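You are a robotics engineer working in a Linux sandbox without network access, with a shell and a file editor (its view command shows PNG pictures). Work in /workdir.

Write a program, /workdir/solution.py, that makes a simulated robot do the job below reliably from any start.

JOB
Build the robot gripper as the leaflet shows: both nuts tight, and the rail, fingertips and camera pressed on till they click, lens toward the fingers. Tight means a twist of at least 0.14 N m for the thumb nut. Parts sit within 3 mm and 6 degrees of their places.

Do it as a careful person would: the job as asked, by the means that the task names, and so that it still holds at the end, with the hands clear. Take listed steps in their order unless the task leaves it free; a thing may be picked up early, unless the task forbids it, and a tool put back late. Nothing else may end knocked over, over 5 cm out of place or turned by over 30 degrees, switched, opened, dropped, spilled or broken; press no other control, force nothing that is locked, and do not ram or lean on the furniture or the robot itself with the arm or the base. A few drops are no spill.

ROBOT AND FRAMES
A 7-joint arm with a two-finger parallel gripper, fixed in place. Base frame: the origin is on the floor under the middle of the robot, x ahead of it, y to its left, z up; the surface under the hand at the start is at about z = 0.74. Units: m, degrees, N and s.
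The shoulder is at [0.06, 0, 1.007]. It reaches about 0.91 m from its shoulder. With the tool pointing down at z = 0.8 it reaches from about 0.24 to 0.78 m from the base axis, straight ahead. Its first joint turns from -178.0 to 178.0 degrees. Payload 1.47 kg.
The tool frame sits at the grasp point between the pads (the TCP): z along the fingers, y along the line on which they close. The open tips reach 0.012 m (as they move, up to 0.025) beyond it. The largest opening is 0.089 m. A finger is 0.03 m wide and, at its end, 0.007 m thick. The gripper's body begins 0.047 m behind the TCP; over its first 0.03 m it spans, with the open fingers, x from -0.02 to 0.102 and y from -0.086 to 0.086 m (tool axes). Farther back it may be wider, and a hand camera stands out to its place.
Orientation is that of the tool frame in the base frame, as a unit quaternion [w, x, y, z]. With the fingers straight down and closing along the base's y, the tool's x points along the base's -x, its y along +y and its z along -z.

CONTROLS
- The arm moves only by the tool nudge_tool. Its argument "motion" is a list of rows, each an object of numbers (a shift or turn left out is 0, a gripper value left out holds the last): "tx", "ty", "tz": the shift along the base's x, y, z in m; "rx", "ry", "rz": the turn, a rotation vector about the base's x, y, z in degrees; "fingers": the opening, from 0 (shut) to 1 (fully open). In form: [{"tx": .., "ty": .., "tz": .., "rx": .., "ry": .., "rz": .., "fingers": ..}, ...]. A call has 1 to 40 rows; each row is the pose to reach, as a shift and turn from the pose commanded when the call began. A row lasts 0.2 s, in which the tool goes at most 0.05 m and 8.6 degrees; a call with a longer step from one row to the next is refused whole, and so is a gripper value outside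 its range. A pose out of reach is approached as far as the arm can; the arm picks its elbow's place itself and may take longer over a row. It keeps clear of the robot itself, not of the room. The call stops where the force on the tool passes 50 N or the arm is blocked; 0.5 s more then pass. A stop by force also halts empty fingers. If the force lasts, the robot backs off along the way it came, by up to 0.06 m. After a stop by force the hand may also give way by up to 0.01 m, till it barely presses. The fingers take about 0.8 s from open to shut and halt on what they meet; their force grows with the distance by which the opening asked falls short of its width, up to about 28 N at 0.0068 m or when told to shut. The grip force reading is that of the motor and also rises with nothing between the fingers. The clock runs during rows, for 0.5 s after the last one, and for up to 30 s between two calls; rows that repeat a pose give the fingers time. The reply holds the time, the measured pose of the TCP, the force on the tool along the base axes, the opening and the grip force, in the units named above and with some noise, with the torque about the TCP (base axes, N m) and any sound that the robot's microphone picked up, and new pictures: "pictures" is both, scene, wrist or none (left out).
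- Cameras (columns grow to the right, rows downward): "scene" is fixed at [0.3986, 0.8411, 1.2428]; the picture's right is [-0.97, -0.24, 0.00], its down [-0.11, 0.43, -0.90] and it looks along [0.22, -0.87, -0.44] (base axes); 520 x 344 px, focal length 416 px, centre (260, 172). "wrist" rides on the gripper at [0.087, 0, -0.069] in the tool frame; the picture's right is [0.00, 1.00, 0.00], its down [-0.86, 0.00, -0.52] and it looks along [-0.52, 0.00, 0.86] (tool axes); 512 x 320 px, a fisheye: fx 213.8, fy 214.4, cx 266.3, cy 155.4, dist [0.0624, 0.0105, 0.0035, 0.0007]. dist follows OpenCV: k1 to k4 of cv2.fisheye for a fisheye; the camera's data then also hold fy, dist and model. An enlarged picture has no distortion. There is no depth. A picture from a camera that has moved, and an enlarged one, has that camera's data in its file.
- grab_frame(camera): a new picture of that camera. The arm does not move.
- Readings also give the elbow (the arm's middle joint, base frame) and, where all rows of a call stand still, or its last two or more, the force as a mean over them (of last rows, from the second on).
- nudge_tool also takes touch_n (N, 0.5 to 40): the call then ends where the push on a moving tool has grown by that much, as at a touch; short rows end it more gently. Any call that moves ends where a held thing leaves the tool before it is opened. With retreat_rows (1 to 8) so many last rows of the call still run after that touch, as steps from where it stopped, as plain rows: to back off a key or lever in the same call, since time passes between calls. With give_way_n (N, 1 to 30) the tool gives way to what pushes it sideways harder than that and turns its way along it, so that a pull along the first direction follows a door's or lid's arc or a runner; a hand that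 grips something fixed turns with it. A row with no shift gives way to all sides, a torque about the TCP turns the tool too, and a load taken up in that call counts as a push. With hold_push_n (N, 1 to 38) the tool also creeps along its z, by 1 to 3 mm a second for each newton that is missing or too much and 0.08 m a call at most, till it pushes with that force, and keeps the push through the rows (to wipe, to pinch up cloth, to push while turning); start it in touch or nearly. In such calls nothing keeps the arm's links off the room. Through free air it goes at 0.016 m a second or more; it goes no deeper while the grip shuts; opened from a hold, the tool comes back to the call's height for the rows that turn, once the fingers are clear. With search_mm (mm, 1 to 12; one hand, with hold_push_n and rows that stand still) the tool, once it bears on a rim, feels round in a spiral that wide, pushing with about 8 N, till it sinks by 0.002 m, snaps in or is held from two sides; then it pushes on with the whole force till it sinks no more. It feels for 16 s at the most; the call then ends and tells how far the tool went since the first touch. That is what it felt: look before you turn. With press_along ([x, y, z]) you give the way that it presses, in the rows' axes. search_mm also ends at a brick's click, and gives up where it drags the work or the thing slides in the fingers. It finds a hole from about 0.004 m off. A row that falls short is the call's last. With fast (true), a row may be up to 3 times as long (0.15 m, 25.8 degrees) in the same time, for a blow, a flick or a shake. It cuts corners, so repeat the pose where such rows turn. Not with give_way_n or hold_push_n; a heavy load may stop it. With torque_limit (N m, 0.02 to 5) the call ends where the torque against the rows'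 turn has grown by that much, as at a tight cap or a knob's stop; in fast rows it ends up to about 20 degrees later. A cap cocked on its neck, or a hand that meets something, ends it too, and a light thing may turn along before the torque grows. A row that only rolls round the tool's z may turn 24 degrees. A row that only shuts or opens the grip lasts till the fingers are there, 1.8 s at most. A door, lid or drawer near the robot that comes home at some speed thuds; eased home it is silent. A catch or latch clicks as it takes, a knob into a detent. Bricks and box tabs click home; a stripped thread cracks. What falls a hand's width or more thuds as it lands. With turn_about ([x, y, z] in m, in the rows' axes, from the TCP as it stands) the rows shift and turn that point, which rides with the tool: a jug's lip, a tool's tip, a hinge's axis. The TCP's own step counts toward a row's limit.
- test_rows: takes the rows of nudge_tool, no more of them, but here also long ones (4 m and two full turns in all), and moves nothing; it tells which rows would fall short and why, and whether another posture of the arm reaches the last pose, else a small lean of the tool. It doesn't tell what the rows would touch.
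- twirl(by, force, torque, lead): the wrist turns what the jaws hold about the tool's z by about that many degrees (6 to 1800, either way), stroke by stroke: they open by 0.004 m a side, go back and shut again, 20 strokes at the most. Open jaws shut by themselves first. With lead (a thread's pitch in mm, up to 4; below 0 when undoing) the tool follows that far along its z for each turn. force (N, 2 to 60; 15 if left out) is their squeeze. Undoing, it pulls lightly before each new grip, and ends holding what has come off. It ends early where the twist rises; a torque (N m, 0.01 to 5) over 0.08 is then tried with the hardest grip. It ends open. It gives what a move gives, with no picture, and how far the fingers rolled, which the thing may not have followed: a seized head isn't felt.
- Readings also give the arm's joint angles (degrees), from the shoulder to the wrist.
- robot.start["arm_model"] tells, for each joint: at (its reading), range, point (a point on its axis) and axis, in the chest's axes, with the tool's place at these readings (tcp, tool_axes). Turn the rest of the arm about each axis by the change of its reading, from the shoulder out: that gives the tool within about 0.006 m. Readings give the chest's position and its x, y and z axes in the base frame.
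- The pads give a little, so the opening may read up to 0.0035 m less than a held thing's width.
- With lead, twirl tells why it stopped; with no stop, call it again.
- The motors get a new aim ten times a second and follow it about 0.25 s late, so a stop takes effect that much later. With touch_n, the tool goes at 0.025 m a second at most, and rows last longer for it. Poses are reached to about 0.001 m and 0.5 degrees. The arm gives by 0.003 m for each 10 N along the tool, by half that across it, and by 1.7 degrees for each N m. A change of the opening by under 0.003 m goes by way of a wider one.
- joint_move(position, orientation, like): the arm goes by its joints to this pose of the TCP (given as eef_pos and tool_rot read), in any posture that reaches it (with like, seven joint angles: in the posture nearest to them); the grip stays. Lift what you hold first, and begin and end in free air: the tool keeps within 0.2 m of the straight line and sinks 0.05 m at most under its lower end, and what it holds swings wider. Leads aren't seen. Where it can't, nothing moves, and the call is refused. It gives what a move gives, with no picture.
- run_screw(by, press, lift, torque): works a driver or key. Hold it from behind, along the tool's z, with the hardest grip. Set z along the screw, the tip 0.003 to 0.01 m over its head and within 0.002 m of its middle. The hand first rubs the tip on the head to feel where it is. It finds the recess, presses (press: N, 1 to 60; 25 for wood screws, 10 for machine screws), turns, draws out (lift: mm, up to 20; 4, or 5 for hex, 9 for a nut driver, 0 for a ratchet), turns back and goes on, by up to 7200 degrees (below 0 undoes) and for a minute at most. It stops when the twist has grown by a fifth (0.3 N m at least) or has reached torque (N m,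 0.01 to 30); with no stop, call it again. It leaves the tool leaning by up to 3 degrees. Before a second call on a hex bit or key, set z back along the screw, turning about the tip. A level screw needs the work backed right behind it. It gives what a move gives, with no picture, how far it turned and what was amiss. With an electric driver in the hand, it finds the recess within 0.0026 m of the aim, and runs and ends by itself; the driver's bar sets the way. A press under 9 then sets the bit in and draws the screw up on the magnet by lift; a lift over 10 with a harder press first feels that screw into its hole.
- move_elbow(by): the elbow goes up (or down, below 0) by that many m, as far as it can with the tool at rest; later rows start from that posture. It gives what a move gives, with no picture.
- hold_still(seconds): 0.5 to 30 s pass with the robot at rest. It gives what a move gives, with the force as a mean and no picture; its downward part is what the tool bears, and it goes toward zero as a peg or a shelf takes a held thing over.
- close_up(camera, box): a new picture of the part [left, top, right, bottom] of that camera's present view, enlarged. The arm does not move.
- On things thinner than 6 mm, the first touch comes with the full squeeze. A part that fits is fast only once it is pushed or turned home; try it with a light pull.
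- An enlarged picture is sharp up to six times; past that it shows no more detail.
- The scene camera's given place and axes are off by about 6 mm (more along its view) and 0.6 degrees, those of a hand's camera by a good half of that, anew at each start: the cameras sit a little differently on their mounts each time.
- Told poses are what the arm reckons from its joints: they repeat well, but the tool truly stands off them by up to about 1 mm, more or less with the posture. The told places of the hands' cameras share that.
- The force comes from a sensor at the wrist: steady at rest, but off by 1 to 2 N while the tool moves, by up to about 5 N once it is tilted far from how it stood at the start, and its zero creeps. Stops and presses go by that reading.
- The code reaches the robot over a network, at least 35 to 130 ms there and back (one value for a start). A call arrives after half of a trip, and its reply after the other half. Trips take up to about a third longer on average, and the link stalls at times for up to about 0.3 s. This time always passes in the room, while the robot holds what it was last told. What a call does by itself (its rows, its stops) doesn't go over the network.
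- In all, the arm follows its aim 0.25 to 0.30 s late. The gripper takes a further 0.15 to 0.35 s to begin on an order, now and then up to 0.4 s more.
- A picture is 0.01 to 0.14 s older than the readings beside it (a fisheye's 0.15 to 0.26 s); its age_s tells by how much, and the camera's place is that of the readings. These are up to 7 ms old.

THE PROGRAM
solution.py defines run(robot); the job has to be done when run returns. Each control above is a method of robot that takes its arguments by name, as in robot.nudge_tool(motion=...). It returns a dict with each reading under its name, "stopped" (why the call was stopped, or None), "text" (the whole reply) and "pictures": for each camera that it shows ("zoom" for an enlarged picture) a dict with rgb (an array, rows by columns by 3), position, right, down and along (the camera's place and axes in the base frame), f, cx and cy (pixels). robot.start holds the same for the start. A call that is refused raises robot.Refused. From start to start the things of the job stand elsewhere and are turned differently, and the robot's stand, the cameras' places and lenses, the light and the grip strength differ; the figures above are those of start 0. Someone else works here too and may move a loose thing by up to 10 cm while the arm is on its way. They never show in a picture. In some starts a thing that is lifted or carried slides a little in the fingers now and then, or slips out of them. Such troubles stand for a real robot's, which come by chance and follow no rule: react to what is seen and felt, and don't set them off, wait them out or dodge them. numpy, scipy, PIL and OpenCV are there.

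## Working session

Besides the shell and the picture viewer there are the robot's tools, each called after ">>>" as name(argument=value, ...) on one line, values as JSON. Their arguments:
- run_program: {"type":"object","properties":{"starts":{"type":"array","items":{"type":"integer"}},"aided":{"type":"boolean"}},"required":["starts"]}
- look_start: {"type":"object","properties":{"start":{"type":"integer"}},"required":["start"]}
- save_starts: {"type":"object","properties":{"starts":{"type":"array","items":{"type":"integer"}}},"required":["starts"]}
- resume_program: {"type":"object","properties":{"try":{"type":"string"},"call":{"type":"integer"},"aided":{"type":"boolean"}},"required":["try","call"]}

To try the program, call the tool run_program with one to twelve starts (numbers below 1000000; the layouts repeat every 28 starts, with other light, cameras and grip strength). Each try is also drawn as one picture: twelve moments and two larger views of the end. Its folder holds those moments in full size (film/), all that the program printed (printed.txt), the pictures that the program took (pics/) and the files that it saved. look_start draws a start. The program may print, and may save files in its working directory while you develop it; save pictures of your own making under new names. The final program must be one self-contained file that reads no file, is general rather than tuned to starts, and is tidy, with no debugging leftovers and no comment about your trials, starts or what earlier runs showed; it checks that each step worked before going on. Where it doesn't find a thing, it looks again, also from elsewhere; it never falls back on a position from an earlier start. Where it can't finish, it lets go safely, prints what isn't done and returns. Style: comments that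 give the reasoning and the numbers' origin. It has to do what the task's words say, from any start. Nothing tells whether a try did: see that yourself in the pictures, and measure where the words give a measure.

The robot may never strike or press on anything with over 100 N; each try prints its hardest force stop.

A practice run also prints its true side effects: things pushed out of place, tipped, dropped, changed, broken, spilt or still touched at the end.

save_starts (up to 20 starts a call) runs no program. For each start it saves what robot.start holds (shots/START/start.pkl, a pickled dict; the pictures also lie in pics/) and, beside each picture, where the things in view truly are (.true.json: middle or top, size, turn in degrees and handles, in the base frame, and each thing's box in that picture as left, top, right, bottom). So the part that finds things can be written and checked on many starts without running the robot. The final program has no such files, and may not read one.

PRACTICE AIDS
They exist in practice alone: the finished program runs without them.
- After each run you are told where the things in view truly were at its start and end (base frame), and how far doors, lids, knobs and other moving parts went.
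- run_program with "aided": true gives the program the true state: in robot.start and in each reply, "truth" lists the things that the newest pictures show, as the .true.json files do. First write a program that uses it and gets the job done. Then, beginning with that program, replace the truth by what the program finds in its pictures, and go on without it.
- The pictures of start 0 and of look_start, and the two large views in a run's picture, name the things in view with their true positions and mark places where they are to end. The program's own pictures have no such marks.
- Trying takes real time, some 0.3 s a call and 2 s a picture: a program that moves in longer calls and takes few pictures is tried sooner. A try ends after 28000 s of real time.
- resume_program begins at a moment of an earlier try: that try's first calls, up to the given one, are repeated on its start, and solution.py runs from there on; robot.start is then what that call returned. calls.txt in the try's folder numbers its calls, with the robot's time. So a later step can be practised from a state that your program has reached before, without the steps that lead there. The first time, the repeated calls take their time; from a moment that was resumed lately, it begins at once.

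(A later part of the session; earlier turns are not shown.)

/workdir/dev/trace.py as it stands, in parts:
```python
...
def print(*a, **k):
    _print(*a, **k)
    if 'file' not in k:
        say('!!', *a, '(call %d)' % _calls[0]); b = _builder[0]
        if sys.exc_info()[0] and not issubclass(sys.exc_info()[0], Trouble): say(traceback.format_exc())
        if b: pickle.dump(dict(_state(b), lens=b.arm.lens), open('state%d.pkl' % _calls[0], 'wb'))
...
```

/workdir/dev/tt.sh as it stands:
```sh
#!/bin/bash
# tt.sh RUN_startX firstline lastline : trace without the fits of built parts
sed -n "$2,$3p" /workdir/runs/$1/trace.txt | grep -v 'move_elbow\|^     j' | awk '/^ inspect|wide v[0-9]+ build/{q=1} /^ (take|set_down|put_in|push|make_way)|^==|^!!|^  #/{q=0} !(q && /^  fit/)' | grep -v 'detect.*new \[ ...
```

```bash
cd /workdir && W=220 dev/tt.sh 022_start59 396 490; sed -n 432,452p runs/022_start59/trace.txt | cut -c1-220
```

```text
== post try 0 (call 233) cpu 48
 take post cost0.8 w16 lean5 tcp[0 9.01 90.49]
 #234 t776 14r d[319.4 -277.3 -64.3] f0.28 -> went[319.3 -277.8 -64.6] z888.2 F[0.3 -0.5 -0.4] gap25.2
 wide v67 post: share 1.00 n120 d[0.1 0.1 -0] r[0 0.5 -0.3]
 #236 t779 14r d[5.2 0.2 -54.5] touch_n=4 -> went[5.9 1.3 -54.1] z834.1 F[0.2 -0.4 -0.3] gap25.2
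 #237 t781 1r d[0 0 0] f0.00 -> went[0.1 -0.1 0.2] z834.3 F[0.2 -0.6 0.1] gap16.1
 #238 t782 5r d[0.5 0.2 15] touch_n=15 -> went[0 -0.1 14.1] z848.4 F[0.3 -0.5 -0.7] gap16.1
 put_in post 
 #239 t787 21r d[-266.6 323.9 30.2] -> went[-266.9 324.5 30.4] z878.8 F[0.2 -0.5 -0.4] gap16.1
 wide v68 build: share 0.84 n620 d[0.3 0.2 -0.7] r[0 0 -0.1]
 wide v68 post: share 0.90 n113 d[-0.5 0 1.8] r[0.2 2.7 0]
 #241 t789 3r d[0.5 1.6 -2] -> went[0.7 1.7 -1.9] z876.9 F[0.2 -0.3 -0.4] gap16.1
 #242 t794 22r d[0 -0.1 -26.9] touch_n=4 -> went[0.2 -0.3 -20.6] z856.3 F[0.2 -0.6 0.1] gap16.1 STOP row 20: touch
 #243 t795 1r d[0 0 0] f0.28 -> went[0 0 -0.1] z856.2 F[0.3 -0.6 -0.1] gap24.8
 #244 t796 3r d[-0.3 -1.4 34.9] -> went[-0.5 -1.7 34.8] z891.0 F[0.2 -0.5 -0.4] gap24.8
 inspect post
 wide v69 build: share 0.90 n994 d[0.2 -0.4 -0] r[0 0 -0.1]
== camera try 0 (call 245) cpu 50
 take camera cost0.3 w42 lean0 tcp[0 0 33.92]
 #246 t801 17r d[61.2 -215.1 -62.2] f0.57 -> went[61.2 -215.5 -62] z829.0 F[0.2 -0.4 -0.3] gap50.8
 wide v70 camera: share 0.84 n119 d[0.5 1.4 -0] r[0 0 1.4]
 #248 t805 14r d[1.3 -0.6 -55] touch_n=4 -> went[1.2 -0.4 -54.9] z774.1 F[0.3 -0.5 -0.1] gap50.8
 #249 t807 1r d[0 0 0] f0.00 -> went[0 0.1 0] z774.1 F[0.3 -0.5 -0.2] gap42.0
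 put_in camera 
 #250 t812 19r d[-61.5 219.9 125.1] -> went[-61.8 220 124.6] z898.7 F[0 -0.6 -0.7] gap42.0
 wide v71 build: share 0.90 n616 d[0 -0.4 -0.3] r[0 0 0]
 wide v71 camera: share 0.91 n105 d[0.2 0.1 -0.2] r[-0.1 0.1 0.1]
 #252 t813 1r d[0 -0.6 -4] -> went[0.5 -0.9 -3.4] z895.3 F[0.3 -0.4 -0.7] gap42.0
 #253 t817 17r d[0 0.1 -21.1] touch_n=4 -> went[0 1 -17.3] z878.0 F[0.4 0.2 0.4] gap42.0 STOP row 17: touch {'heard': 'snap'}
 #254 t818 1r d[0 0 0] f0.57 -> went[0.1 -0.5 0] z878.0 F[0 -0.3 -0.3] gap51.2
 #255 t819 3r d[0.2 -0.2 35] -> went[0 -0.4 35.3] z913.3 F[0.2 -0.3 -0.3] gap51.2
 inspect camera
 wide v72 build: share 0.76 n724 d[0.1 -0.1 -0.1] r[0 0 0]
 #257 t822 6r d[-2.9 -32.4 33.3] f1.00 -> went[-2.9 -32.3 33.2] z946.5 F[0 -0.5 -0.2] gap88.8
 wide v73 build: share 0.75 n982 d[-0.4 0 -0.3] r[0 0 0.1]
 #259 t825 9r d[-27.3 32.6 -0] f1.00 -> went[-27.1 32.5 0.2] z946.7 F[0.1 -0.5 -0.1] gap88.8
 wide v74 build: share 0.77 n970 d[0.1 0 -0.2] r[0 0 0]
 #261 t830 21r d[59.8 -5.1 -0.1] f1.00 -> went[60 -5.3 -0.1] z946.6 F[-0.1 -0.5 -0.1] gap88.8
 wide v75 build: share 0.79 n1007 d[0.2 -0.3 -0.1] r[0 0 -0.1]
 #263 t838 32r d[-27.4 32.6 -0.1] f1.00 -> went[-27.4 32.8 -0.5] z946.1 F[0.1 -0.6 -0.1] gap88.8
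 wide v76 build: share 0.75 n628 d[0 0.3 -0.4] r[0 0 0.1]
!! At the camera: not to be seen in place: camera. (call 264)
 #265 t842 16r d[-55.5 -49.8 31.7] f1.00 -> went[-55.4 -49.9 31.8] z977.9 F[0.1 -0.5 -0.5] gap88.8
 #267 t844 6r d[-109.7 -48.8 0] f1.00 -> went[-110.2 -48.6 0.1] z978.0 F[0.3 -0.4 -0.7] gap88.8
 #269 t848 9r d[165.4 103.3 19.3] f1.00 -> went[165.4 103.2 19.2] z997.2 F[0 -0.4 -0.5] gap88.8
 #271 t850 9r d[32 -37.8 0] f1.00 -> went[32.1 -38.1 -0.2] z997.0 F[0.1 -0.3 -0.2] gap88.8
 #273 t856 21r d[-69.7 6 0.1] f1.00 -> went[-70 6.1 0.3] z997.3 F[0.3 -0.3 -0.4] gap88.8
 #275 t863 32r d[32 -37.8 0] f1.00 -> went[32.3 -37.7 0] z997.3 F[0 -0.5 -0.5] gap88.8
 examine camera reach 0.11 v79-82: share 0.92 at [496.6 193.46 858.25] up [0.01 -0.04 1] tilted
 inspect all
 #277 t874 21r d[-4.4 -48 -15] f1.00 -> went[-4 -47.3 -15.3] z982.0 F[0.2 -0.3 -0.3] gap88.8
 wide v83 build: share 0.77 n1144 d[-0.4 0 -0.5] r[0 0 -0.1]
 #279 t877 9r d[-27.5 32.2 0.1] f1.00 -> went[-28 31.4 0.2] z982.2 F[0.4 -0.5 -0.3] gap88.8
 wide v84 build: share 0.85 n1234 d[-0.2 -0.4 -0.5] r[0 0 0.1]
== camera try 1 (call 280) cpu 62
 take camera cost-0.6 w42 lean2 tcp[0 0 33.92]
 #281 t881 12r d[34.8 59.6 -50.4] f0.57 -> went[35.3 59.6 -50.4] z931.8 F[0 -0.2 -0.4] gap50.8
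 wide v85 camera: share 0.88 n126 d[0.2 0 -0.2] r[0 0.6 -0.6]
 #283 t885 14r d[0.6 -2.4 -55.1] touch_n=4 -> went[0.3 -2.3 -54.9] z876.9 F[0.3 -0.3 -0.4] gap50.8
 inspect camera
  wide v72 build: share 0.76 n724 d[ 0.1 -0.1 -0.1] r[-0.  0.  0.]
  fit v72 camera: share 0.45 n64 d[0.1 1.  0. ] r[ 0.8 -0.2 -1.3]
  fit v72 camera: share 0.45 n64 d[0.1 1.  0. ] r[ 0.8 -0.2 -1.3]
  #257 t822 6r d[ -2.9 -32.4  33.3] f1.00  -> went[ -2.9 -32.3  33.2] z946.5 F[ 0.  -0.5 -0.2] gap88.8
  wide v73 build: share 0.75 n982 d[-0.4 -0.  -0.3] r[-0.  -0.   0.1]
  fit v73 camera: share 0.50 n78 d[ 0.4  0.7 -0. ] r[ 0.7 -0.6 -1.2]
  fit v73 camera: share 0.50 n78 d[ 0.4  0.7 -0. ] r[ 0.7 -0.6 -1.2]
  #259 t825 9r d[-27.3  32.6  -0. ] f1.00  -> went[-27.1  32.5   0.2] z946.7 F[ 0.1 -0.5 -0.1] gap88.8
  wide v74 build: share 0.77 n970 d[ 0.1  0.  -0.2] r[0. 0. 0.]
  fit v74 camera: share 0.46 n70 d[ 0.5  1.4 -0. ] r[ 3.7 -0.4 -0.4]
  fit v74 camera: share 0.46 n70 d[ 0.5  1.4 -0. ] r[ 3.7 -0.4 -0.4]
  #261 t830 21r d[59.8 -5.1 -0.1] f1.00  -> went[60.  -5.3 -0.1] z946.6 F[-0.1 -0.5 -0.1] gap88.8
  wide v75 build: share 0.79 n1007 d[ 0.2 -0.3 -0.1] r[-0.  -0.  -0.1]
  fit v75 camera: share 0.52 n80 d[-0.3  1.1 -0. ] r[1.8 0.3 0.9]
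  fit v75 camera: share 0.52 n80 d[-0.3  1.1 -0. ] r[1.8 0.3 0.9]
  #263 t838 32r d[-27.4  32.6  -0.1] f1.00  -> went[-27.4  32.8  -0.5] z946.1 F[ 0.1 -0.6 -0.1] gap88.8
  wide v76 build: share 0.75 n628 d[ 0.   0.3 -0.4] r[-0.   0.   0.1]
  fit v76 camera: share 0.41 n64 d[ 0.4  1.2 -0. ] r[ 1.4 -0.8 -0.9]
  fit v76 camera: share 0.41 n64 d[ 0.4  1.2 -0. ] r[ 1.4 -0.8 -0.9]
!! At the camera: not to be seen in place: camera. (call 264)
```

View /tmp/a.png

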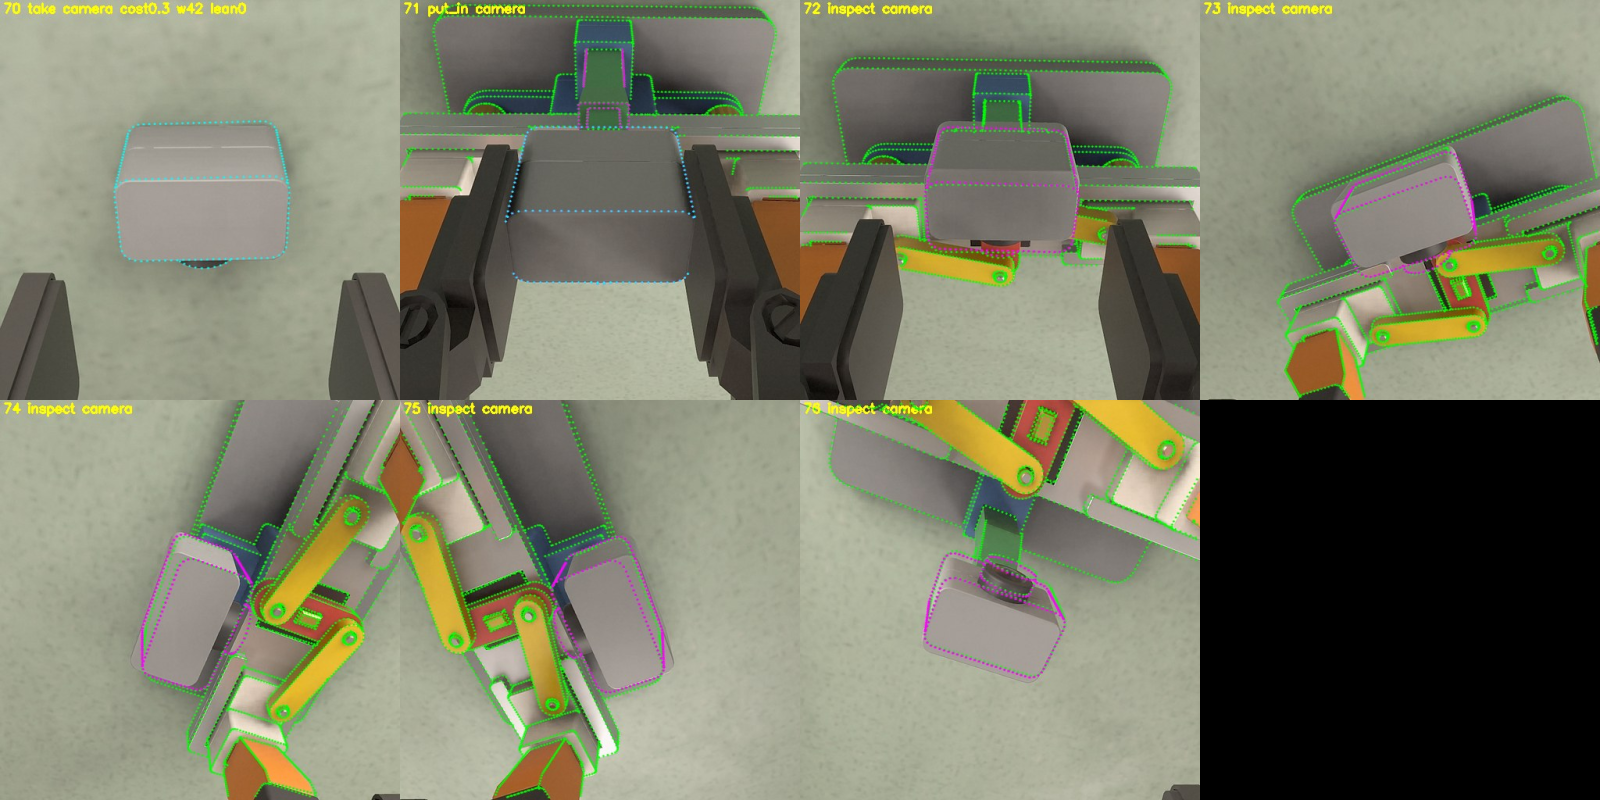

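```bash
cd /workdir && for r in runs/022_* runs/020_start{6,16,20,24} runs/017_*; do echo "$r: $(grep -A3 '^ inspect camera' $r/trace.txt | grep -m1 'fit v.* camera' | sed -E 's/ +/ /g')   POST: $(grep -A3 '^ inspect post' $r/trace.txt | grep -m1 'fit v.* post' | sed -E 's/ +/ /g')"; done; ls runs/022_start66; cat dev/sum.sh
```

```text
runs/022_start59:  fit v72 camera: share 0.45 n64 d[0.1 1. 0. ] r[ 0.8 -0.2 -1.3]   POST:  fit v69 post: share 0.96 n107 d[ 0.1 -0.1 0. ] r[-0.2 0.1 0.2]
runs/022_start65:  fit v71 camera: share 0.55 n77 d[-0.2 1.3 0. ] r[0. 0.2 0.7]   POST:  fit v68 post: share 0.99 n111 d[ 0.2 -0.1 0. ] r[ 0. -0. 0.5]
runs/022_start66:    POST:  fit v68 post: share 0.96 n107 d[0.1 0.2 0. ] r[0. 0. 0.4]
runs/022_start68:  fit v80 camera: share 0.50 n72 d[ 0.3 -0.1 0. ] r[-1.1 -0.6 -0.4]   POST:  fit v77 post: share 0.99 n111 d[-0.3 0.1 0. ] r[-0.2 0.3 0.3]
runs/022_start69:  fit v118 camera: share 0.37 n52 d[ 0.4 -0. -0. ] r[-1.2 -0.2 -0.3]   POST:  fit v115 post: share 1.00 n113 d[0. 0.1 0. ] r[0. 0.1 0.5]
runs/022_start70:    POST:  fit v64 post: share 0.97 n108 d[-0.3 0. 0. ] r[-0.1 0.3 0. ]
runs/022_start71:    POST:  fit v87 post: share 0.95 n164 d[ 0.1 -0.3 0. ] r[-0.1 -0.1 -0.2]
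runs/022_start73:    POST: 
runs/022_start75:  fit v75 camera: share 0.73 n118 d[0. 2.8 0. ] r[ 3.3 -0.6 0.3]   POST:  fit v72 post: share 0.99 n110 d[-0.2 -0. 0. ] r[-0.2 0.1 -0.6]
runs/022_start77:    POST:  fit v80 post: share 0.97 n110 d[-0.1 0.1 0. ] r[0. 0.2 0.8]
runs/022_start78:    POST:  fit v144 post: share 0.97 n108 d[-0.1 0.2 0. ] r[0.4 0.1 0.2]
runs/022_start83:  fit v78 camera: share 0.48 n70 d[ 0.5 -0.5 0. ] r[-2.3 -1.5 -0.5]   POST:  fit v75 post: share 0.98 n109 d[ 0. -0.1 -0. ] r[-0.2 -0. -0.4]
runs/020_start6:  fit v162 camera: share 0.49 n69 d[-0.1 0.5 0. ] r[-0.2 0. -0.5]   POST:  fit v158 post: share 0.99 n110 d[ 0.1 -0.2 -0. ] r[-0.3 0. 0.2]
runs/020_start16:    POST:  fit v84 post: share 0.98 n110 d[-0. -0. -0.] r[-0.2 -0. 0.1]
runs/020_start20:    POST:  fit v140 post: share 0.97 n108 d[0.1 0. 0. ] r[-0. 0.1 0.1]
runs/020_start24:  fit v111 camera: share 0.42 n58 d[0.8 0. 0. ] r[-0.4 -1.7 -0.1]   POST:  fit v108 post: share 1.00 n112 d[-0.1 -0.2 -0. ] r[-0.1 0.1 -0.1]
runs/017_start29:    POST:  fit v79 post: share 0.82 n128 d[0.1 0.2 0. ] r[-0. 0.1 0. ]
runs/017_start32:    POST: 
runs/017_start33:  fit v73 camera: share 0.54 n77 d[ 0.2 0.5 -0. ] r[-0.4 -0.1 -0.7]   POST:  fit v70 post: share 0.85 n130 d[-0. 0. 0.] r[0.3 0.1 0.1]
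runs/017_start35:    POST:  fit v77 post: share 0.69 n109 d[ 0.1 0. -0. ] r[-0.1 -0.1 0.5]
runs/017_start39:    POST:  fit v95 post: share 0.70 n110 d[-0. -0.1 0. ] r[0.1 0.1 0. ]
runs/017_start48:  fit v86 camera: share 0.39 n55 d[0.8 1.5 0. ] r[-0. -1.4 -0.4]   POST:  fit v83 post: share 0.69 n109 d[-0. -0. 0.] r[-0.1 -0. 0. ]
runs/017_start51:    POST:  fit v72 post: share 0.74 n116 d[0. 0.1 0. ] r[-0. 0.2 0.1]
runs/017_start52:    POST: 
calls.txt
film
film.png
pics
printed.txt
solution.py
state107.pkl
state119.pkl
state130.pkl
state141.pkl
state152.pkl
state164.pkl
state176.pkl
state186.pkl
state200.pkl
state212.pkl
state223.pkl
state235.pkl
state248.pkl
state25.pkl
state263.pkl
state36.pkl
state54.pkl
state72.pkl
state83.pkl
state95.pkl
trace.txt
v001.jpg
v001.pkl
v002.jpg
v002.pkl
v003.jpg
v003.pkl
v004.jpg
v004.pkl
v005.jpg
v005.pkl
v006.jpg
v006.pkl
v007.jpg
v007.pkl
v008.jpg
v008.pkl
v009.jpg
v009.pkl
v010.jpg
v010.pkl
v011.jpg
v011.pkl
v012.jpg
v012.pkl
v013.jpg
v013.pkl
v014.jpg
v014.pkl
v015.jpg
v015.pkl
v016.jpg
v016.pkl
v017.jpg
v017.pkl
v018.jpg
v018.pkl
v019.jpg
v019.pkl
v020.jpg
v020.pkl
v021.jpg
v021.pkl
v022.jpg
v022.pkl
v023.jpg
v023.pkl
v024.jpg
v024.pkl
v025.jpg
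v025.pkl
v026.jpg
v026.pkl
v027.jpg
v027.pkl
v028.jpg
v028.pkl
v029.jpg
v029.pkl
v030.jpg
v030.pkl
v031.jpg
v031.pkl
v032.jpg
v032.pkl
v033.jpg
v033.pkl
v034.jpg
v034.pkl
v035.jpg
v035.pkl
v036.jpg
v036.pkl
v037.jpg
v037.pkl
v038.jpg
v038.pkl
v039.jpg
v039.pkl
v040.jpg
v040.pkl
v041.jpg
v041.pkl
v042.jpg
v042.pkl
v043.jpg
v043.pkl
v044.jpg
v044.pkl
v045.jpg
v045.pkl
v046.jpg
v046.pkl
v047.jpg
v047.pkl
v048.jpg
v048.pkl
v049.jpg
v049.pkl
v050.jpg
v050.pkl
v051.jpg
v051.pkl
v052.jpg
v052.pkl
v053.jpg
v053.pkl
v054.jpg
v054.pkl
v055.jpg
v055.pkl
v056.jpg
v056.pkl
v057.jpg
v057.pkl
v058.jpg
v058.pkl
v059.jpg
v059.pkl
v060.jpg
v060.pkl
v061.jpg
v061.pkl
v062.jpg
v062.pkl
v063.jpg
v063.pkl
v064.jpg
v064.pkl
v065.jpg
v065.pkl
v066.jpg
v066.pkl
v067.jpg
v067.pkl
v068.jpg
v068.pkl
v069.jpg
v069.pkl
v070.jpg
v070.pkl
v071.jpg
v071.pkl
v072.jpg
v072.pkl
#!/bin/bash
# sum.sh RUN : one block per start with the troubles
for d in /workdir/runs/$1*; do f=$d/trace.txt
echo "## $(basename $d) $(grep -o ' t[0-9]* ' $f | tail -1) calls $(grep -c '^  #' $f) searches $(grep -c search_mm $f) pops $(grep -c "pop" $f) $(grep -o 'cpu [0-9]*' $f | tail -1) last: $(grep '^==' $f | tail -1 | cut -c4-40)"
grep -E '^!!|Error|REFUSED' $f | sed -E 's/ \(call [0-9]+\)//' | uniq -c | sed -E 's/^ +1 //; s/^ +//; s/!! //' | cut -c1-150 | head -${N:-8}; done
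```

```bash
cd /workdir && cat src/j_scene.py
```

```text
# ---------------------------------------------------------------------------
# What is where on the table
# ---------------------------------------------------------------------------

KIT = {FOOT: 1, RACK: 1, RAIL: 1, HOUSING: 1, FINGER: 2, LINK: 2, CRANK: 1, POST: 1, SERVO: 1, SLIDER: 2,
       CAMERA: 1, FINGERTIP: 2, NUT: 2}
# Large things are sought first, so that small ones of a like colour aren't sought within them.
# Kinds of one tier compete for what they both resemble.
TIERS = ((FOOT, RACK), (RAIL, HOUSING, FINGER, LINK, CRANK, POST, SERVO), (SLIDER, CAMERA, FINGERTIP, NUT))
# True parts score about 0.75 to 0.95, and things that only resemble them about 0.5.
SURE = 0.62
# From close by, 0.75 to 1 of a part's edges are borne out, and about 0.3 where it is not.
SEEN = 0.58
# When all poses are tried, a wrong one may reach 0.5, and the true one has 0.75 or more.
FALLEN = 0.66
# How far a loose part may be off its known pose (mm, degrees): flat on a surface, propped upright, or tilted.
LEVEL, PROPPED, TILTED = (4, 4, 0.02, 0.02, 0.02, 5), (3, 3, 0.02, 2, 2, 3), (2, 2, 1.5, 3, 3, 4)


class Thing:
    def __init__(self, kind, T, doubt=LEVEL):
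        self.kind, self.pose, self.doubt = kind, T, doubt
        # A stray part was lost and found again, and may lie any way round. A staged one was set down by plan.
        self.built = self.strayed = self.staged = False
        # While it is held: its pose in the tool frame and the fingers' gap.
        self.hold = self.width = None

    @property
    def middle(self):
        return apply(self.pose, self.kind.centre)

    @property
    def corners(self):
        return apply(self.pose, self.kind.corners)


class Scene:
    """The things on the table, and the looking that keeps their places true."""

    def __init__(self, arm, pictures):
        self.arm, self.table = arm, Table(pictures)
        self.things, self.held, self.green, self.calibrated = [], None, None, False
        # Things that are missing, in their last known poses.
        self.lost = []
        # Places that seemed bare but would not take a part, and for each kind the grasps that have failed.
        self.blocked, self.failed = [], collections.defaultdict(list)
        self.cells = np.array(list(itertools.product(np.arange(0, 1.05, 0.02), np.arange(-1, 1, 0.02), [TABLE_Z])))

    def of(self, kind):
        return [thing for thing in self.things if thing.kind is kind]

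    def shapes(self, *without):
        if self.held:
            self.held.pose = self.arm.tool @ self.held.hold
        return [(thing.kind, thing.pose) for thing in self.things if thing not in without]

    def relief(self, *without):
        """What the hand must keep clear of. Till a lost thing has been sought, that includes its last place."""
        return Relief(self.shapes(self.held, *without) + [(thing.kind, thing.pose) for thing in self.lost], self.table)

    def missing(self):
        return [kind for kind, count in KIT.items() if len(self.of(kind)) < count]

    def loose(self, kind=None):
        return [thing for thing in (self.of(kind) if kind else self.things)
                if thing.kind.grips and not thing.built and thing is not self.held]

    def around(self, *things):
        """All that may hide these things from the hand camera."""
        return [(hand_shadow(self.arm.gap), self.arm.tool), *self.shapes(*things)]

    def poised(self, point, gap, yaws):
        """The easiest pose of the hand, at one of these yaws, that has its fingertips at a point; or None."""
        outward = heading(point - SHOULDER)
        tools = np.array([pose(turn('z', outward) @ turn('y', -lean) @ turn('z', yaw - outward) @ DOWN, point)
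                          for lean in (0, 12, 24) for yaw in yaws]) @ at(z=-tip_reach(gap) / MM)
        costs = strain(tools) + np.where(self.relief().spare(tools, gap, gap) > 0.004, 0, np.inf)
        return tools[costs.argmin()] if costs.min() < np.inf else None

    def go(self, start, goal, gap):
        """Follow a route from these polar numbers. True if the hand got there."""
        arm, held = self.arm, self.held
        load = apply(held.hold, held.kind.points[::4]) if held else np.zeros((0, 3))
        path = self.relief().route(start, goal, (arm.gap, arm.gap if gap is None else gap), load)
        free = arm.follow(path, gap, 0.8 if held else 1.0)
        self.check_hold()
        if not free:
            raise Trouble(f'the arm was {arm.reply["stopped"]}')
        return math.dist(arm.tool[:3, 3], goal[:3, 3]) < 0.004 and angle_between(arm.tool, goal) < 2

    def travel(self, goal, gap=None):
        """Go to a pose in free air, round and over the things. The gap is set on the way."""
        arm = self.arm
        for attempt in range(3):
            # A wound wrist still serves for most poses, so a held part is spared the long way while it does.
            if attempt == 2 or (arm.wound() and (attempt or not self.held)):
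                self.unwind()
            arm.raise_elbow()
            if self.go(arm.numbers(), goal, gap):
                return
        raise Trouble('the arm fell short of its goal')

    def unwind(self):
        """Give the arm its usual posture. On the way up the hand leans outward, which eases the sixth joint."""
        start = polar(self.arm.tool)
        self.go(start, from_polar((start[0], min(start[1], 0.45), 1.06, 30, 0, start[5])), None)
        # A move by the joints may sink by 50 mm, and the work stands 170 mm high.
        if self.arm.tool[2, 3] > TABLE_Z + 0.27:
            self.arm.swing_to(np.clip(start[0], -45, 45))
            self.check_hold()

    def go_round(self, corners, top, aside, heights):
        """Pictures of some points from four sides.

        The fingertips stand at one of the heights (mm) over top, and aside (mm) toward the camera.
        """
        middle = np.r_[(corners.min(0) + corners.max(0))[:2] / 2, top]
        for yaw in sum(heading(foot.pose[:3, 0]) for foot in self.of(FOOT)) + np.array([90, 0, 180, -90]):
            for height in heights:
                tool = self.poised(middle + turn('z', yaw) @ (aside, 0, height) * MM, FULL_GAP, yaw + np.array([-20, 0, 20]))
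                if tool is not None:
                    self.travel(tool, FULL_GAP)
                    yield self.arm.look(corners, 160)
                    break

    def check_hold(self):
        """Make sure that a held part is still there. The pads give by up to 3.5 mm."""
        arm, held = self.arm, self.held
        if held and (arm.gap < held.width - 0.0045 or 'left the tool' in str(arm.reply['stopped'])):
            # A part that hangs on by its shaft or a pin has slid down by about 12 mm, and must not be dropped.
            if arm.gap > 0.003:
                held.hold, held.width = shifted(held.hold, -0.012 * arm.tool[2, :3]), arm.gap
                raise Surprise(f'the {held.kind.name} slid in the fingers')
            held.pose = arm.tool @ held.hold
            self.lose(held)
            raise Surprise(f'the {held.kind.name} left the fingers')

    def locate(self, thing):
        """Measure a loose thing's pose from where the hand hovers. If it isn't there, it counts as lost."""
        kind = thing.kind
        view = self.arm.look(thing.corners, 130)
        longest = np.argmax((kind.high - kind.low) * np.linalg.norm(thing.pose[:2, :3], axis=0))
        frame = pose(turn('z', heading(thing.pose[:3, longest])), thing.middle)
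        doubt = (*thing.doubt[:5], 0.02 if kind is NUT and abs(thing.pose[2, 2]) > 0.99 else thing.doubt[5])
        starts = [thing.pose, *(kind.flipped(thing.pose) if thing.strayed else ())]
        fits = [wide_fit([view], [(kind, T)], frame, doubt, self.around(thing)) for T in starts]
        # A part that is the other way round has to explain clearly more edges.
        best = np.argmax([result.evidence + 4 * (k == 0) for k, result in enumerate(fits)])
        if fits[best].share < SEEN:
            self.lose(thing)
            raise Surprise(f'the {kind.name} is not where it was')
        thing.pose = fits[best].motion @ starts[best]

    def lose(self, thing):
        self.things.remove(thing)
        self.lost.append(thing)
        if thing is self.held:
            self.held = None

    def scan(self, view):
        return Scan(view, self.green, self.arm.gap)

    def floor(self, point):
        """The height at which a loose part would lie here: on the table, the foot or the rack."""
        for thing in self.of(FOOT) + self.of(RACK):
            plate = thing.kind.prisms[0]
            if plate.contains(apply(inverse(thing.pose), [[*point[:2], thing.pose[2, 3] + 5 * MM]]))[0]:
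                return thing.pose[2, 3] + plate.high
        return TABLE_Z if self.table.inside(point) > 0.025 else None

    def candidates(self, scans, kind, any_way):
        """Things of this kind that the scans may show, each with its merit."""
        rests = kind.rests if any_way and kind not in (FOOT, RACK) else [kind.usual]
        if kind is POST and self.of(RACK):
            # The post stands nowhere but in its slot, where the rack hides its lower end.
            slots = [self.of(RACK)[0].pose @ end @ POST_IN_RACK @ way for end in FOOT.twins for way in FOOT.twins]
            poses = [settled([s.view for s in scans], POST, T, self.shapes(), 5, (6, 4, 3, 2, 1.5))[0] for T in slots]
            found = [(merit(scans, POST, T, self.shapes()), Thing(POST, T, PROPPED)) for T in poses]
            if max(score for score, _ in found) > SURE:
                return found
            return [(score, Thing(POST, T)) for score, T in sightings(scans, POST, rests, self.shapes(), self.floor)
                    if T[2, 2] < 0.9 or T[2, 3] < TABLE_Z + 0.008]
        return [(score, Thing(kind, T)) for score, T in sightings(scans, kind, rests, self.shapes(), self.floor)]

    def detect(self, scans, any_way):
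        """Add and return those of the missing things that the scans show: laid out as usual, or lying in any way."""
        known = len(self.things)
        for tier in TIERS:
            found = [f for kind in tier if kind in self.missing() for f in self.candidates(scans, kind, any_way)]
            for score, new in sorted(found, key=lambda f: -f[0]):
                free = all(np.linalg.norm(new.middle - thing.middle) > 0.014 for thing in self.things)
                if score > SURE and free and new.kind in self.missing():
                    new.strayed = any_way
                    self.things.append(new)
        return self.things[known:]

    def overview(self, interest):
        """Take a picture from high up, from where it shows most of the cells of interest; they count less after it."""
        arm, here = self.arm, self.arm.numbers()
        middle = np.array([arm.lens['cx'], 105])
        best = []
        # Leaning by 18 degrees, the upper part of the camera's picture looks straight down from 0.3 m.
        stands = ((0.3, 18), (0.42, 18), (0.55, 18), (0.67, 20), (0.7, 28))
        for bearing, (radius, lean) in itertools.product(range(-84, 85, 6), stands):
            tool = from_polar((bearing, radius, 0.978, lean, 0, 0))
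            if self.table.inside(apply(tool, [[0, 0, 0], [0.108, 0, -0.06]]), walls_only=True).min() > 0.11:
                pixels = fisheye_pixels(arm.lens, apply(inverse(tool @ arm.mount), self.cells))
                shown = np.clip((92 - np.abs(pixels - middle + (0, 8)).max(1)) / 20, 0, 1)
                way = abs(bearing - here[0]) / 60 + abs(radius - here[1])
                best.append((interest @ shown / (1 + 0.35 * way), tool, shown))
        _, tool, shown = max(best, key=lambda b: b[0])
        interest *= 1 - 0.9 * shown
        self.travel(tool, None if self.held else FULL_GAP)
        if not self.calibrated:
            x = arm.lens['cx']
            mount, share = mount_from_fingers([arm.zoom([x + a, 165, x + a + 120, 285]) for a in (-140, 20)], arm.gap)
            if share > 0.8:
                arm.mount, self.calibrated = mount, True
        return arm.zoom([*(middle - 105), *(middle + 105)])

    def open_cells(self):
        """The cells where a part could lie within the arm's reach."""
        radius = np.linalg.norm((self.cells - SHOULDER)[:, :2], axis=1)
        free = (self.table.inside(self.cells) > 0.03) & (radius > 0.22) & (radius < 0.9)
        for leaflet in self.of(LEAFLET):
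            x, y, _ = apply(inverse(leaflet.pose), self.cells).T
            free &= (np.abs(x) > 0.21) | (y < 0)
        return free

    def survey(self):
        """Find all the things, looking on from other places while any is missing."""
        # Parts are seldom laid out at the very edge, so that is looked at last.
        interest = np.clip(self.table.inside(self.cells) / 0.15, 0.2, 1) ** 2
        views = []
        for _ in range(24):
            wanted = interest * self.open_cells()
            views.append(self.overview(wanted))
            interest = np.where(self.open_cells(), wanted, interest)
            if wanted.sum() < 0.3 * self.open_cells().sum() and self.calibrated:
                self.green = green_of(views)
                for view in views:
                    view.place(self.arm.mount)
                scans = [self.scan(view) for view in views]
                self.table.widen(table_points(scans))
                self.things = [Thing(LEAFLET, T) for T in leaflet_places(scans)]
                self.detect(scans, any_way=False)
                if len(views) > 14:
                    self.detect(scans, any_way=True)
                if not self.missing() and (self.of(LEAFLET) or len(views) > 14):
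                    return

    def examine(self, thing, reach):
        """Seek a part from four sides, in any pose and within reach (m) of where it should be.

        Returns the share of its edges that the pictures bear out, or None if the hand can't get round it.
        """
        kind, middle = thing.kind, thing.middle
        top = max(other.corners[:, 2].max() for other in [thing, *self.things]
                  if math.dist(other.middle[:2], middle[:2]) < 0.15 and other.kind is not LEAFLET)
        spot, spread = np.r_[middle[:2], (TABLE_Z + top) / 2], np.array([reach, reach, (top - TABLE_Z) / 2 + 0.01])
        corners = spot + np.array(list(itertools.product(SIDES, SIDES, SIDES))) * spread * (0.75, 0.75, 0.5)
        scans = [self.scan(view) for view in self.go_round(np.vstack([corners, thing.corners]), top, 35, (75, 120))]
        if len(scans) < 2:
            return None
        result = fallen_pose(scans, kind, self.shapes(thing), [thing.pose], spot, spread)
        if result.share > FALLEN:
            thing.pose, thing.doubt, thing.strayed, thing.staged = result.motion, TILTED, False, False
            self.lay_flat(thing)
        return result.share

    def lay_flat(self, thing):
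        """A part that is all but in one of its rests is truly so."""
        kind, level = thing.kind, self.floor(thing.middle) or TABLE_Z
        up = max(((rest @ twin)[2, :3] for rest in kind.rests for twin in kind.twins), key=lambda v: v @ thing.pose[2, :3])
        rot = Rotation.align_vectors([UP], [thing.pose[:3, :3] @ up])[0].as_matrix() @ thing.pose[:3, :3]
        flat = shifted(kind.resting(rot), np.r_[thing.middle[:2], level])
        if np.abs(apply(flat, kind.corners) - thing.corners).max() < 0.004:
            thing.pose, thing.doubt = flat, LEVEL

    def search(self):
        """Look for the missing things, first where they were last and then ever further away."""
        hints = np.array([thing.middle for thing in self.lost] or [self.arm.tool[:3, 3]])
        distance = np.linalg.norm(self.cells[:, None, :2] - hints[:, :2], axis=2).min(1)
        interest = self.open_cells() * (np.exp(-(distance / 0.09) ** 2) + 0.03 / (1 + (distance / 0.2) ** 2))
        scans = []
        while self.missing() and len(scans) < 12:
            scans.append(self.scan(self.overview(interest)))
            self.review(scans[-1])
            for thing in self.detect(scans[-3:], any_way=True):
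                # From above, a part that leans on another can pass for one that lies flat.
                if thing.kind.grips and not self.held and (self.examine(thing, 0.04) or 1) < SEEN:
                    self.things.remove(thing)
            if len(scans) in (2, 6, 12) and not self.held:
                self.seek_fallen(scans[-6:], self.open_cells() & (distance < 0.05 * len(scans)))
        self.lost = [thing for thing in self.lost if thing.kind in self.missing()]

    def seek_fallen(self, scans, near):
        """Seek the parts that don't lie flat: first under where they were lost, later where the scans hint at them."""
        for kind, T in [(thing.kind, thing.pose) for thing in self.lost if thing.kind.grips]:
            if kind in self.missing():
                if len(scans) > 2:
                    clues = [Clues(scan, kind, self.shapes()) for scan in scans]
                    T = likely_poses(clues, kind, self.cells[near] + 0.02 * UP, 0.015)[0]
                thing = Thing(kind, T)
                if (self.examine(thing, 0.11) or 0) > FALLEN:
                    self.things.append(thing)

    def review(self, scan):
        """Strike out loose things where the scan shows bare table in their place."""
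        for thing in self.loose():
            _, bare, whole = scan.fill(thing.kind, thing.pose)[0]
            if bare > 0.3 * whole and scan.shows(thing.kind, thing.pose) > 0.7:
                self.lose(thing)
```

```bash
cd /workdir && ls runs/022_start75/film; python -c "
from PIL import Image
im=Image.open('runs/022_start75/film.png'); print(im.size)"; for r in runs/022_start{66,70,71,77,78}; do grep -A6 '^ inspect camera' $r/trace.txt | cut -c1-150; done
```

```text
00_0s.png
01_17s.png
02_38s.png
03_58s.png
04_140s.png
05_251s.png
06_380s.png
07_462s.png
08_546s.png
09_647s.png
10_722s.png
11_818s.png
(1280, 1000)
 inspect camera
  wide v71 build: share 0.61 n589 d[ 0.2 -0.2 -0.7] r[-0.   0.   0.1]
  fit v71 foot: share 0.49 n23 d[-0.8 -1.2 -0. ] r[0.  0.  0.1]
  fit v71 housing: share 0.94 n102 d[-0.2 -0.1 -0. ] r[-0.   0.   0.2]
  fit v71 nut: share 0.00 n0 d[0. 0. 0.] r[0. 0. 0.]
  fit v71 nut: share 0.00 n0 d[0. 0. 0.] r[0. 0. 0.]
  fit v71 nut: share 0.00 n0 d[0. 0. 0.] r[0. 0. 0.]
 inspect camera
  wide v67 build: share 0.64 n388 d[ 0.5  1.1 -1.3] r[-0.  -0.   0.3]
  fit v67 foot: share 0.97 n70 d[-0.4 -0.7 -0. ] r[-0.   0.  -0.3]
  fit v67 housing: share 0.89 n40 d[-0.  -0.5 -0. ] r[ 0.  -0.  -0.1]
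  fit v67 nut: share 0.00 n0 d[0. 0. 0.] r[0. 0. 0.]
  fit v67 nut: share 0.00 n0 d[0. 0. 0.] r[0. 0. 0.]
  fit v67 nut: share 0.00 n0 d[0. 0. 0.] r[0. 0. 0.]
 inspect camera
  wide v90 build: share 0.74 n661 d[0.3 0.2 0.1] r[-0.   0.  -0.1]
  fit v90 foot: share 0.75 n114 d[ 0.1  0.1 -0. ] r[-0.  -0.  -0.1]
  fit v90 housing: share 0.82 n144 d[-0. -0.  0.] r[ 0.   0.  -0.1]
  fit v90 nut: share 0.96 n22 d[ 0.  -0.1  0. ] r[ 0. -0. -0.]
  fit v90 nut: share 1.00 n21 d[ 0.1  0.3 -0. ] r[0. 0. 0.]
  fit v90 servo: share 0.00 n0 d[0. 0. 0.] r[0. 0. 0.]
 inspect camera
  wide v83 build: share 0.68 n652 d[-0.3 -0.3 -0.2] r[-0.  0.  0.]
  fit v83 foot: share 0.89 n134 d[-0.  -0.2 -0. ] r[-0.  -0.  -0.1]
  fit v83 housing: share 0.83 n127 d[ 0.  -0.1  0. ] r[0.  0.  0.1]
  fit v83 nut: share 1.00 n19 d[-0.1  1.2 -0. ] r[-0.  0. -0.]
  fit v83 nut: share 0.95 n18 d[ 0.3 -0.1  0. ] r[ 0.  0. -0.]
  fit v83 servo: share 0.82 n9 d[ 0.1 -0.4  0. ] r[ 0.1 -0.  -0.2]
 inspect camera
  wide v147 build: share 0.62 n585 d[ 0.2 -0.1 -0.4] r[-0.   0.  -0.3]
  fit v147 foot: share 0.78 n29 d[-0.3 -0.7 -0. ] r[0.  0.  0.2]
  fit v147 housing: share 0.94 n96 d[-0.1  0.  -0. ] r[-0.   0.   0.1]
  fit v147 nut: share 0.00 n0 d[0. 0. 0.] r[0. 0. 0.]
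  fit v147 nut: share 0.00 n0 d[0. 0. 0.] r[0. 0. 0.]
  fit v147 nut: share 0.00 n0 d[0. 0. 0.] r[0. 0. 0.]
```

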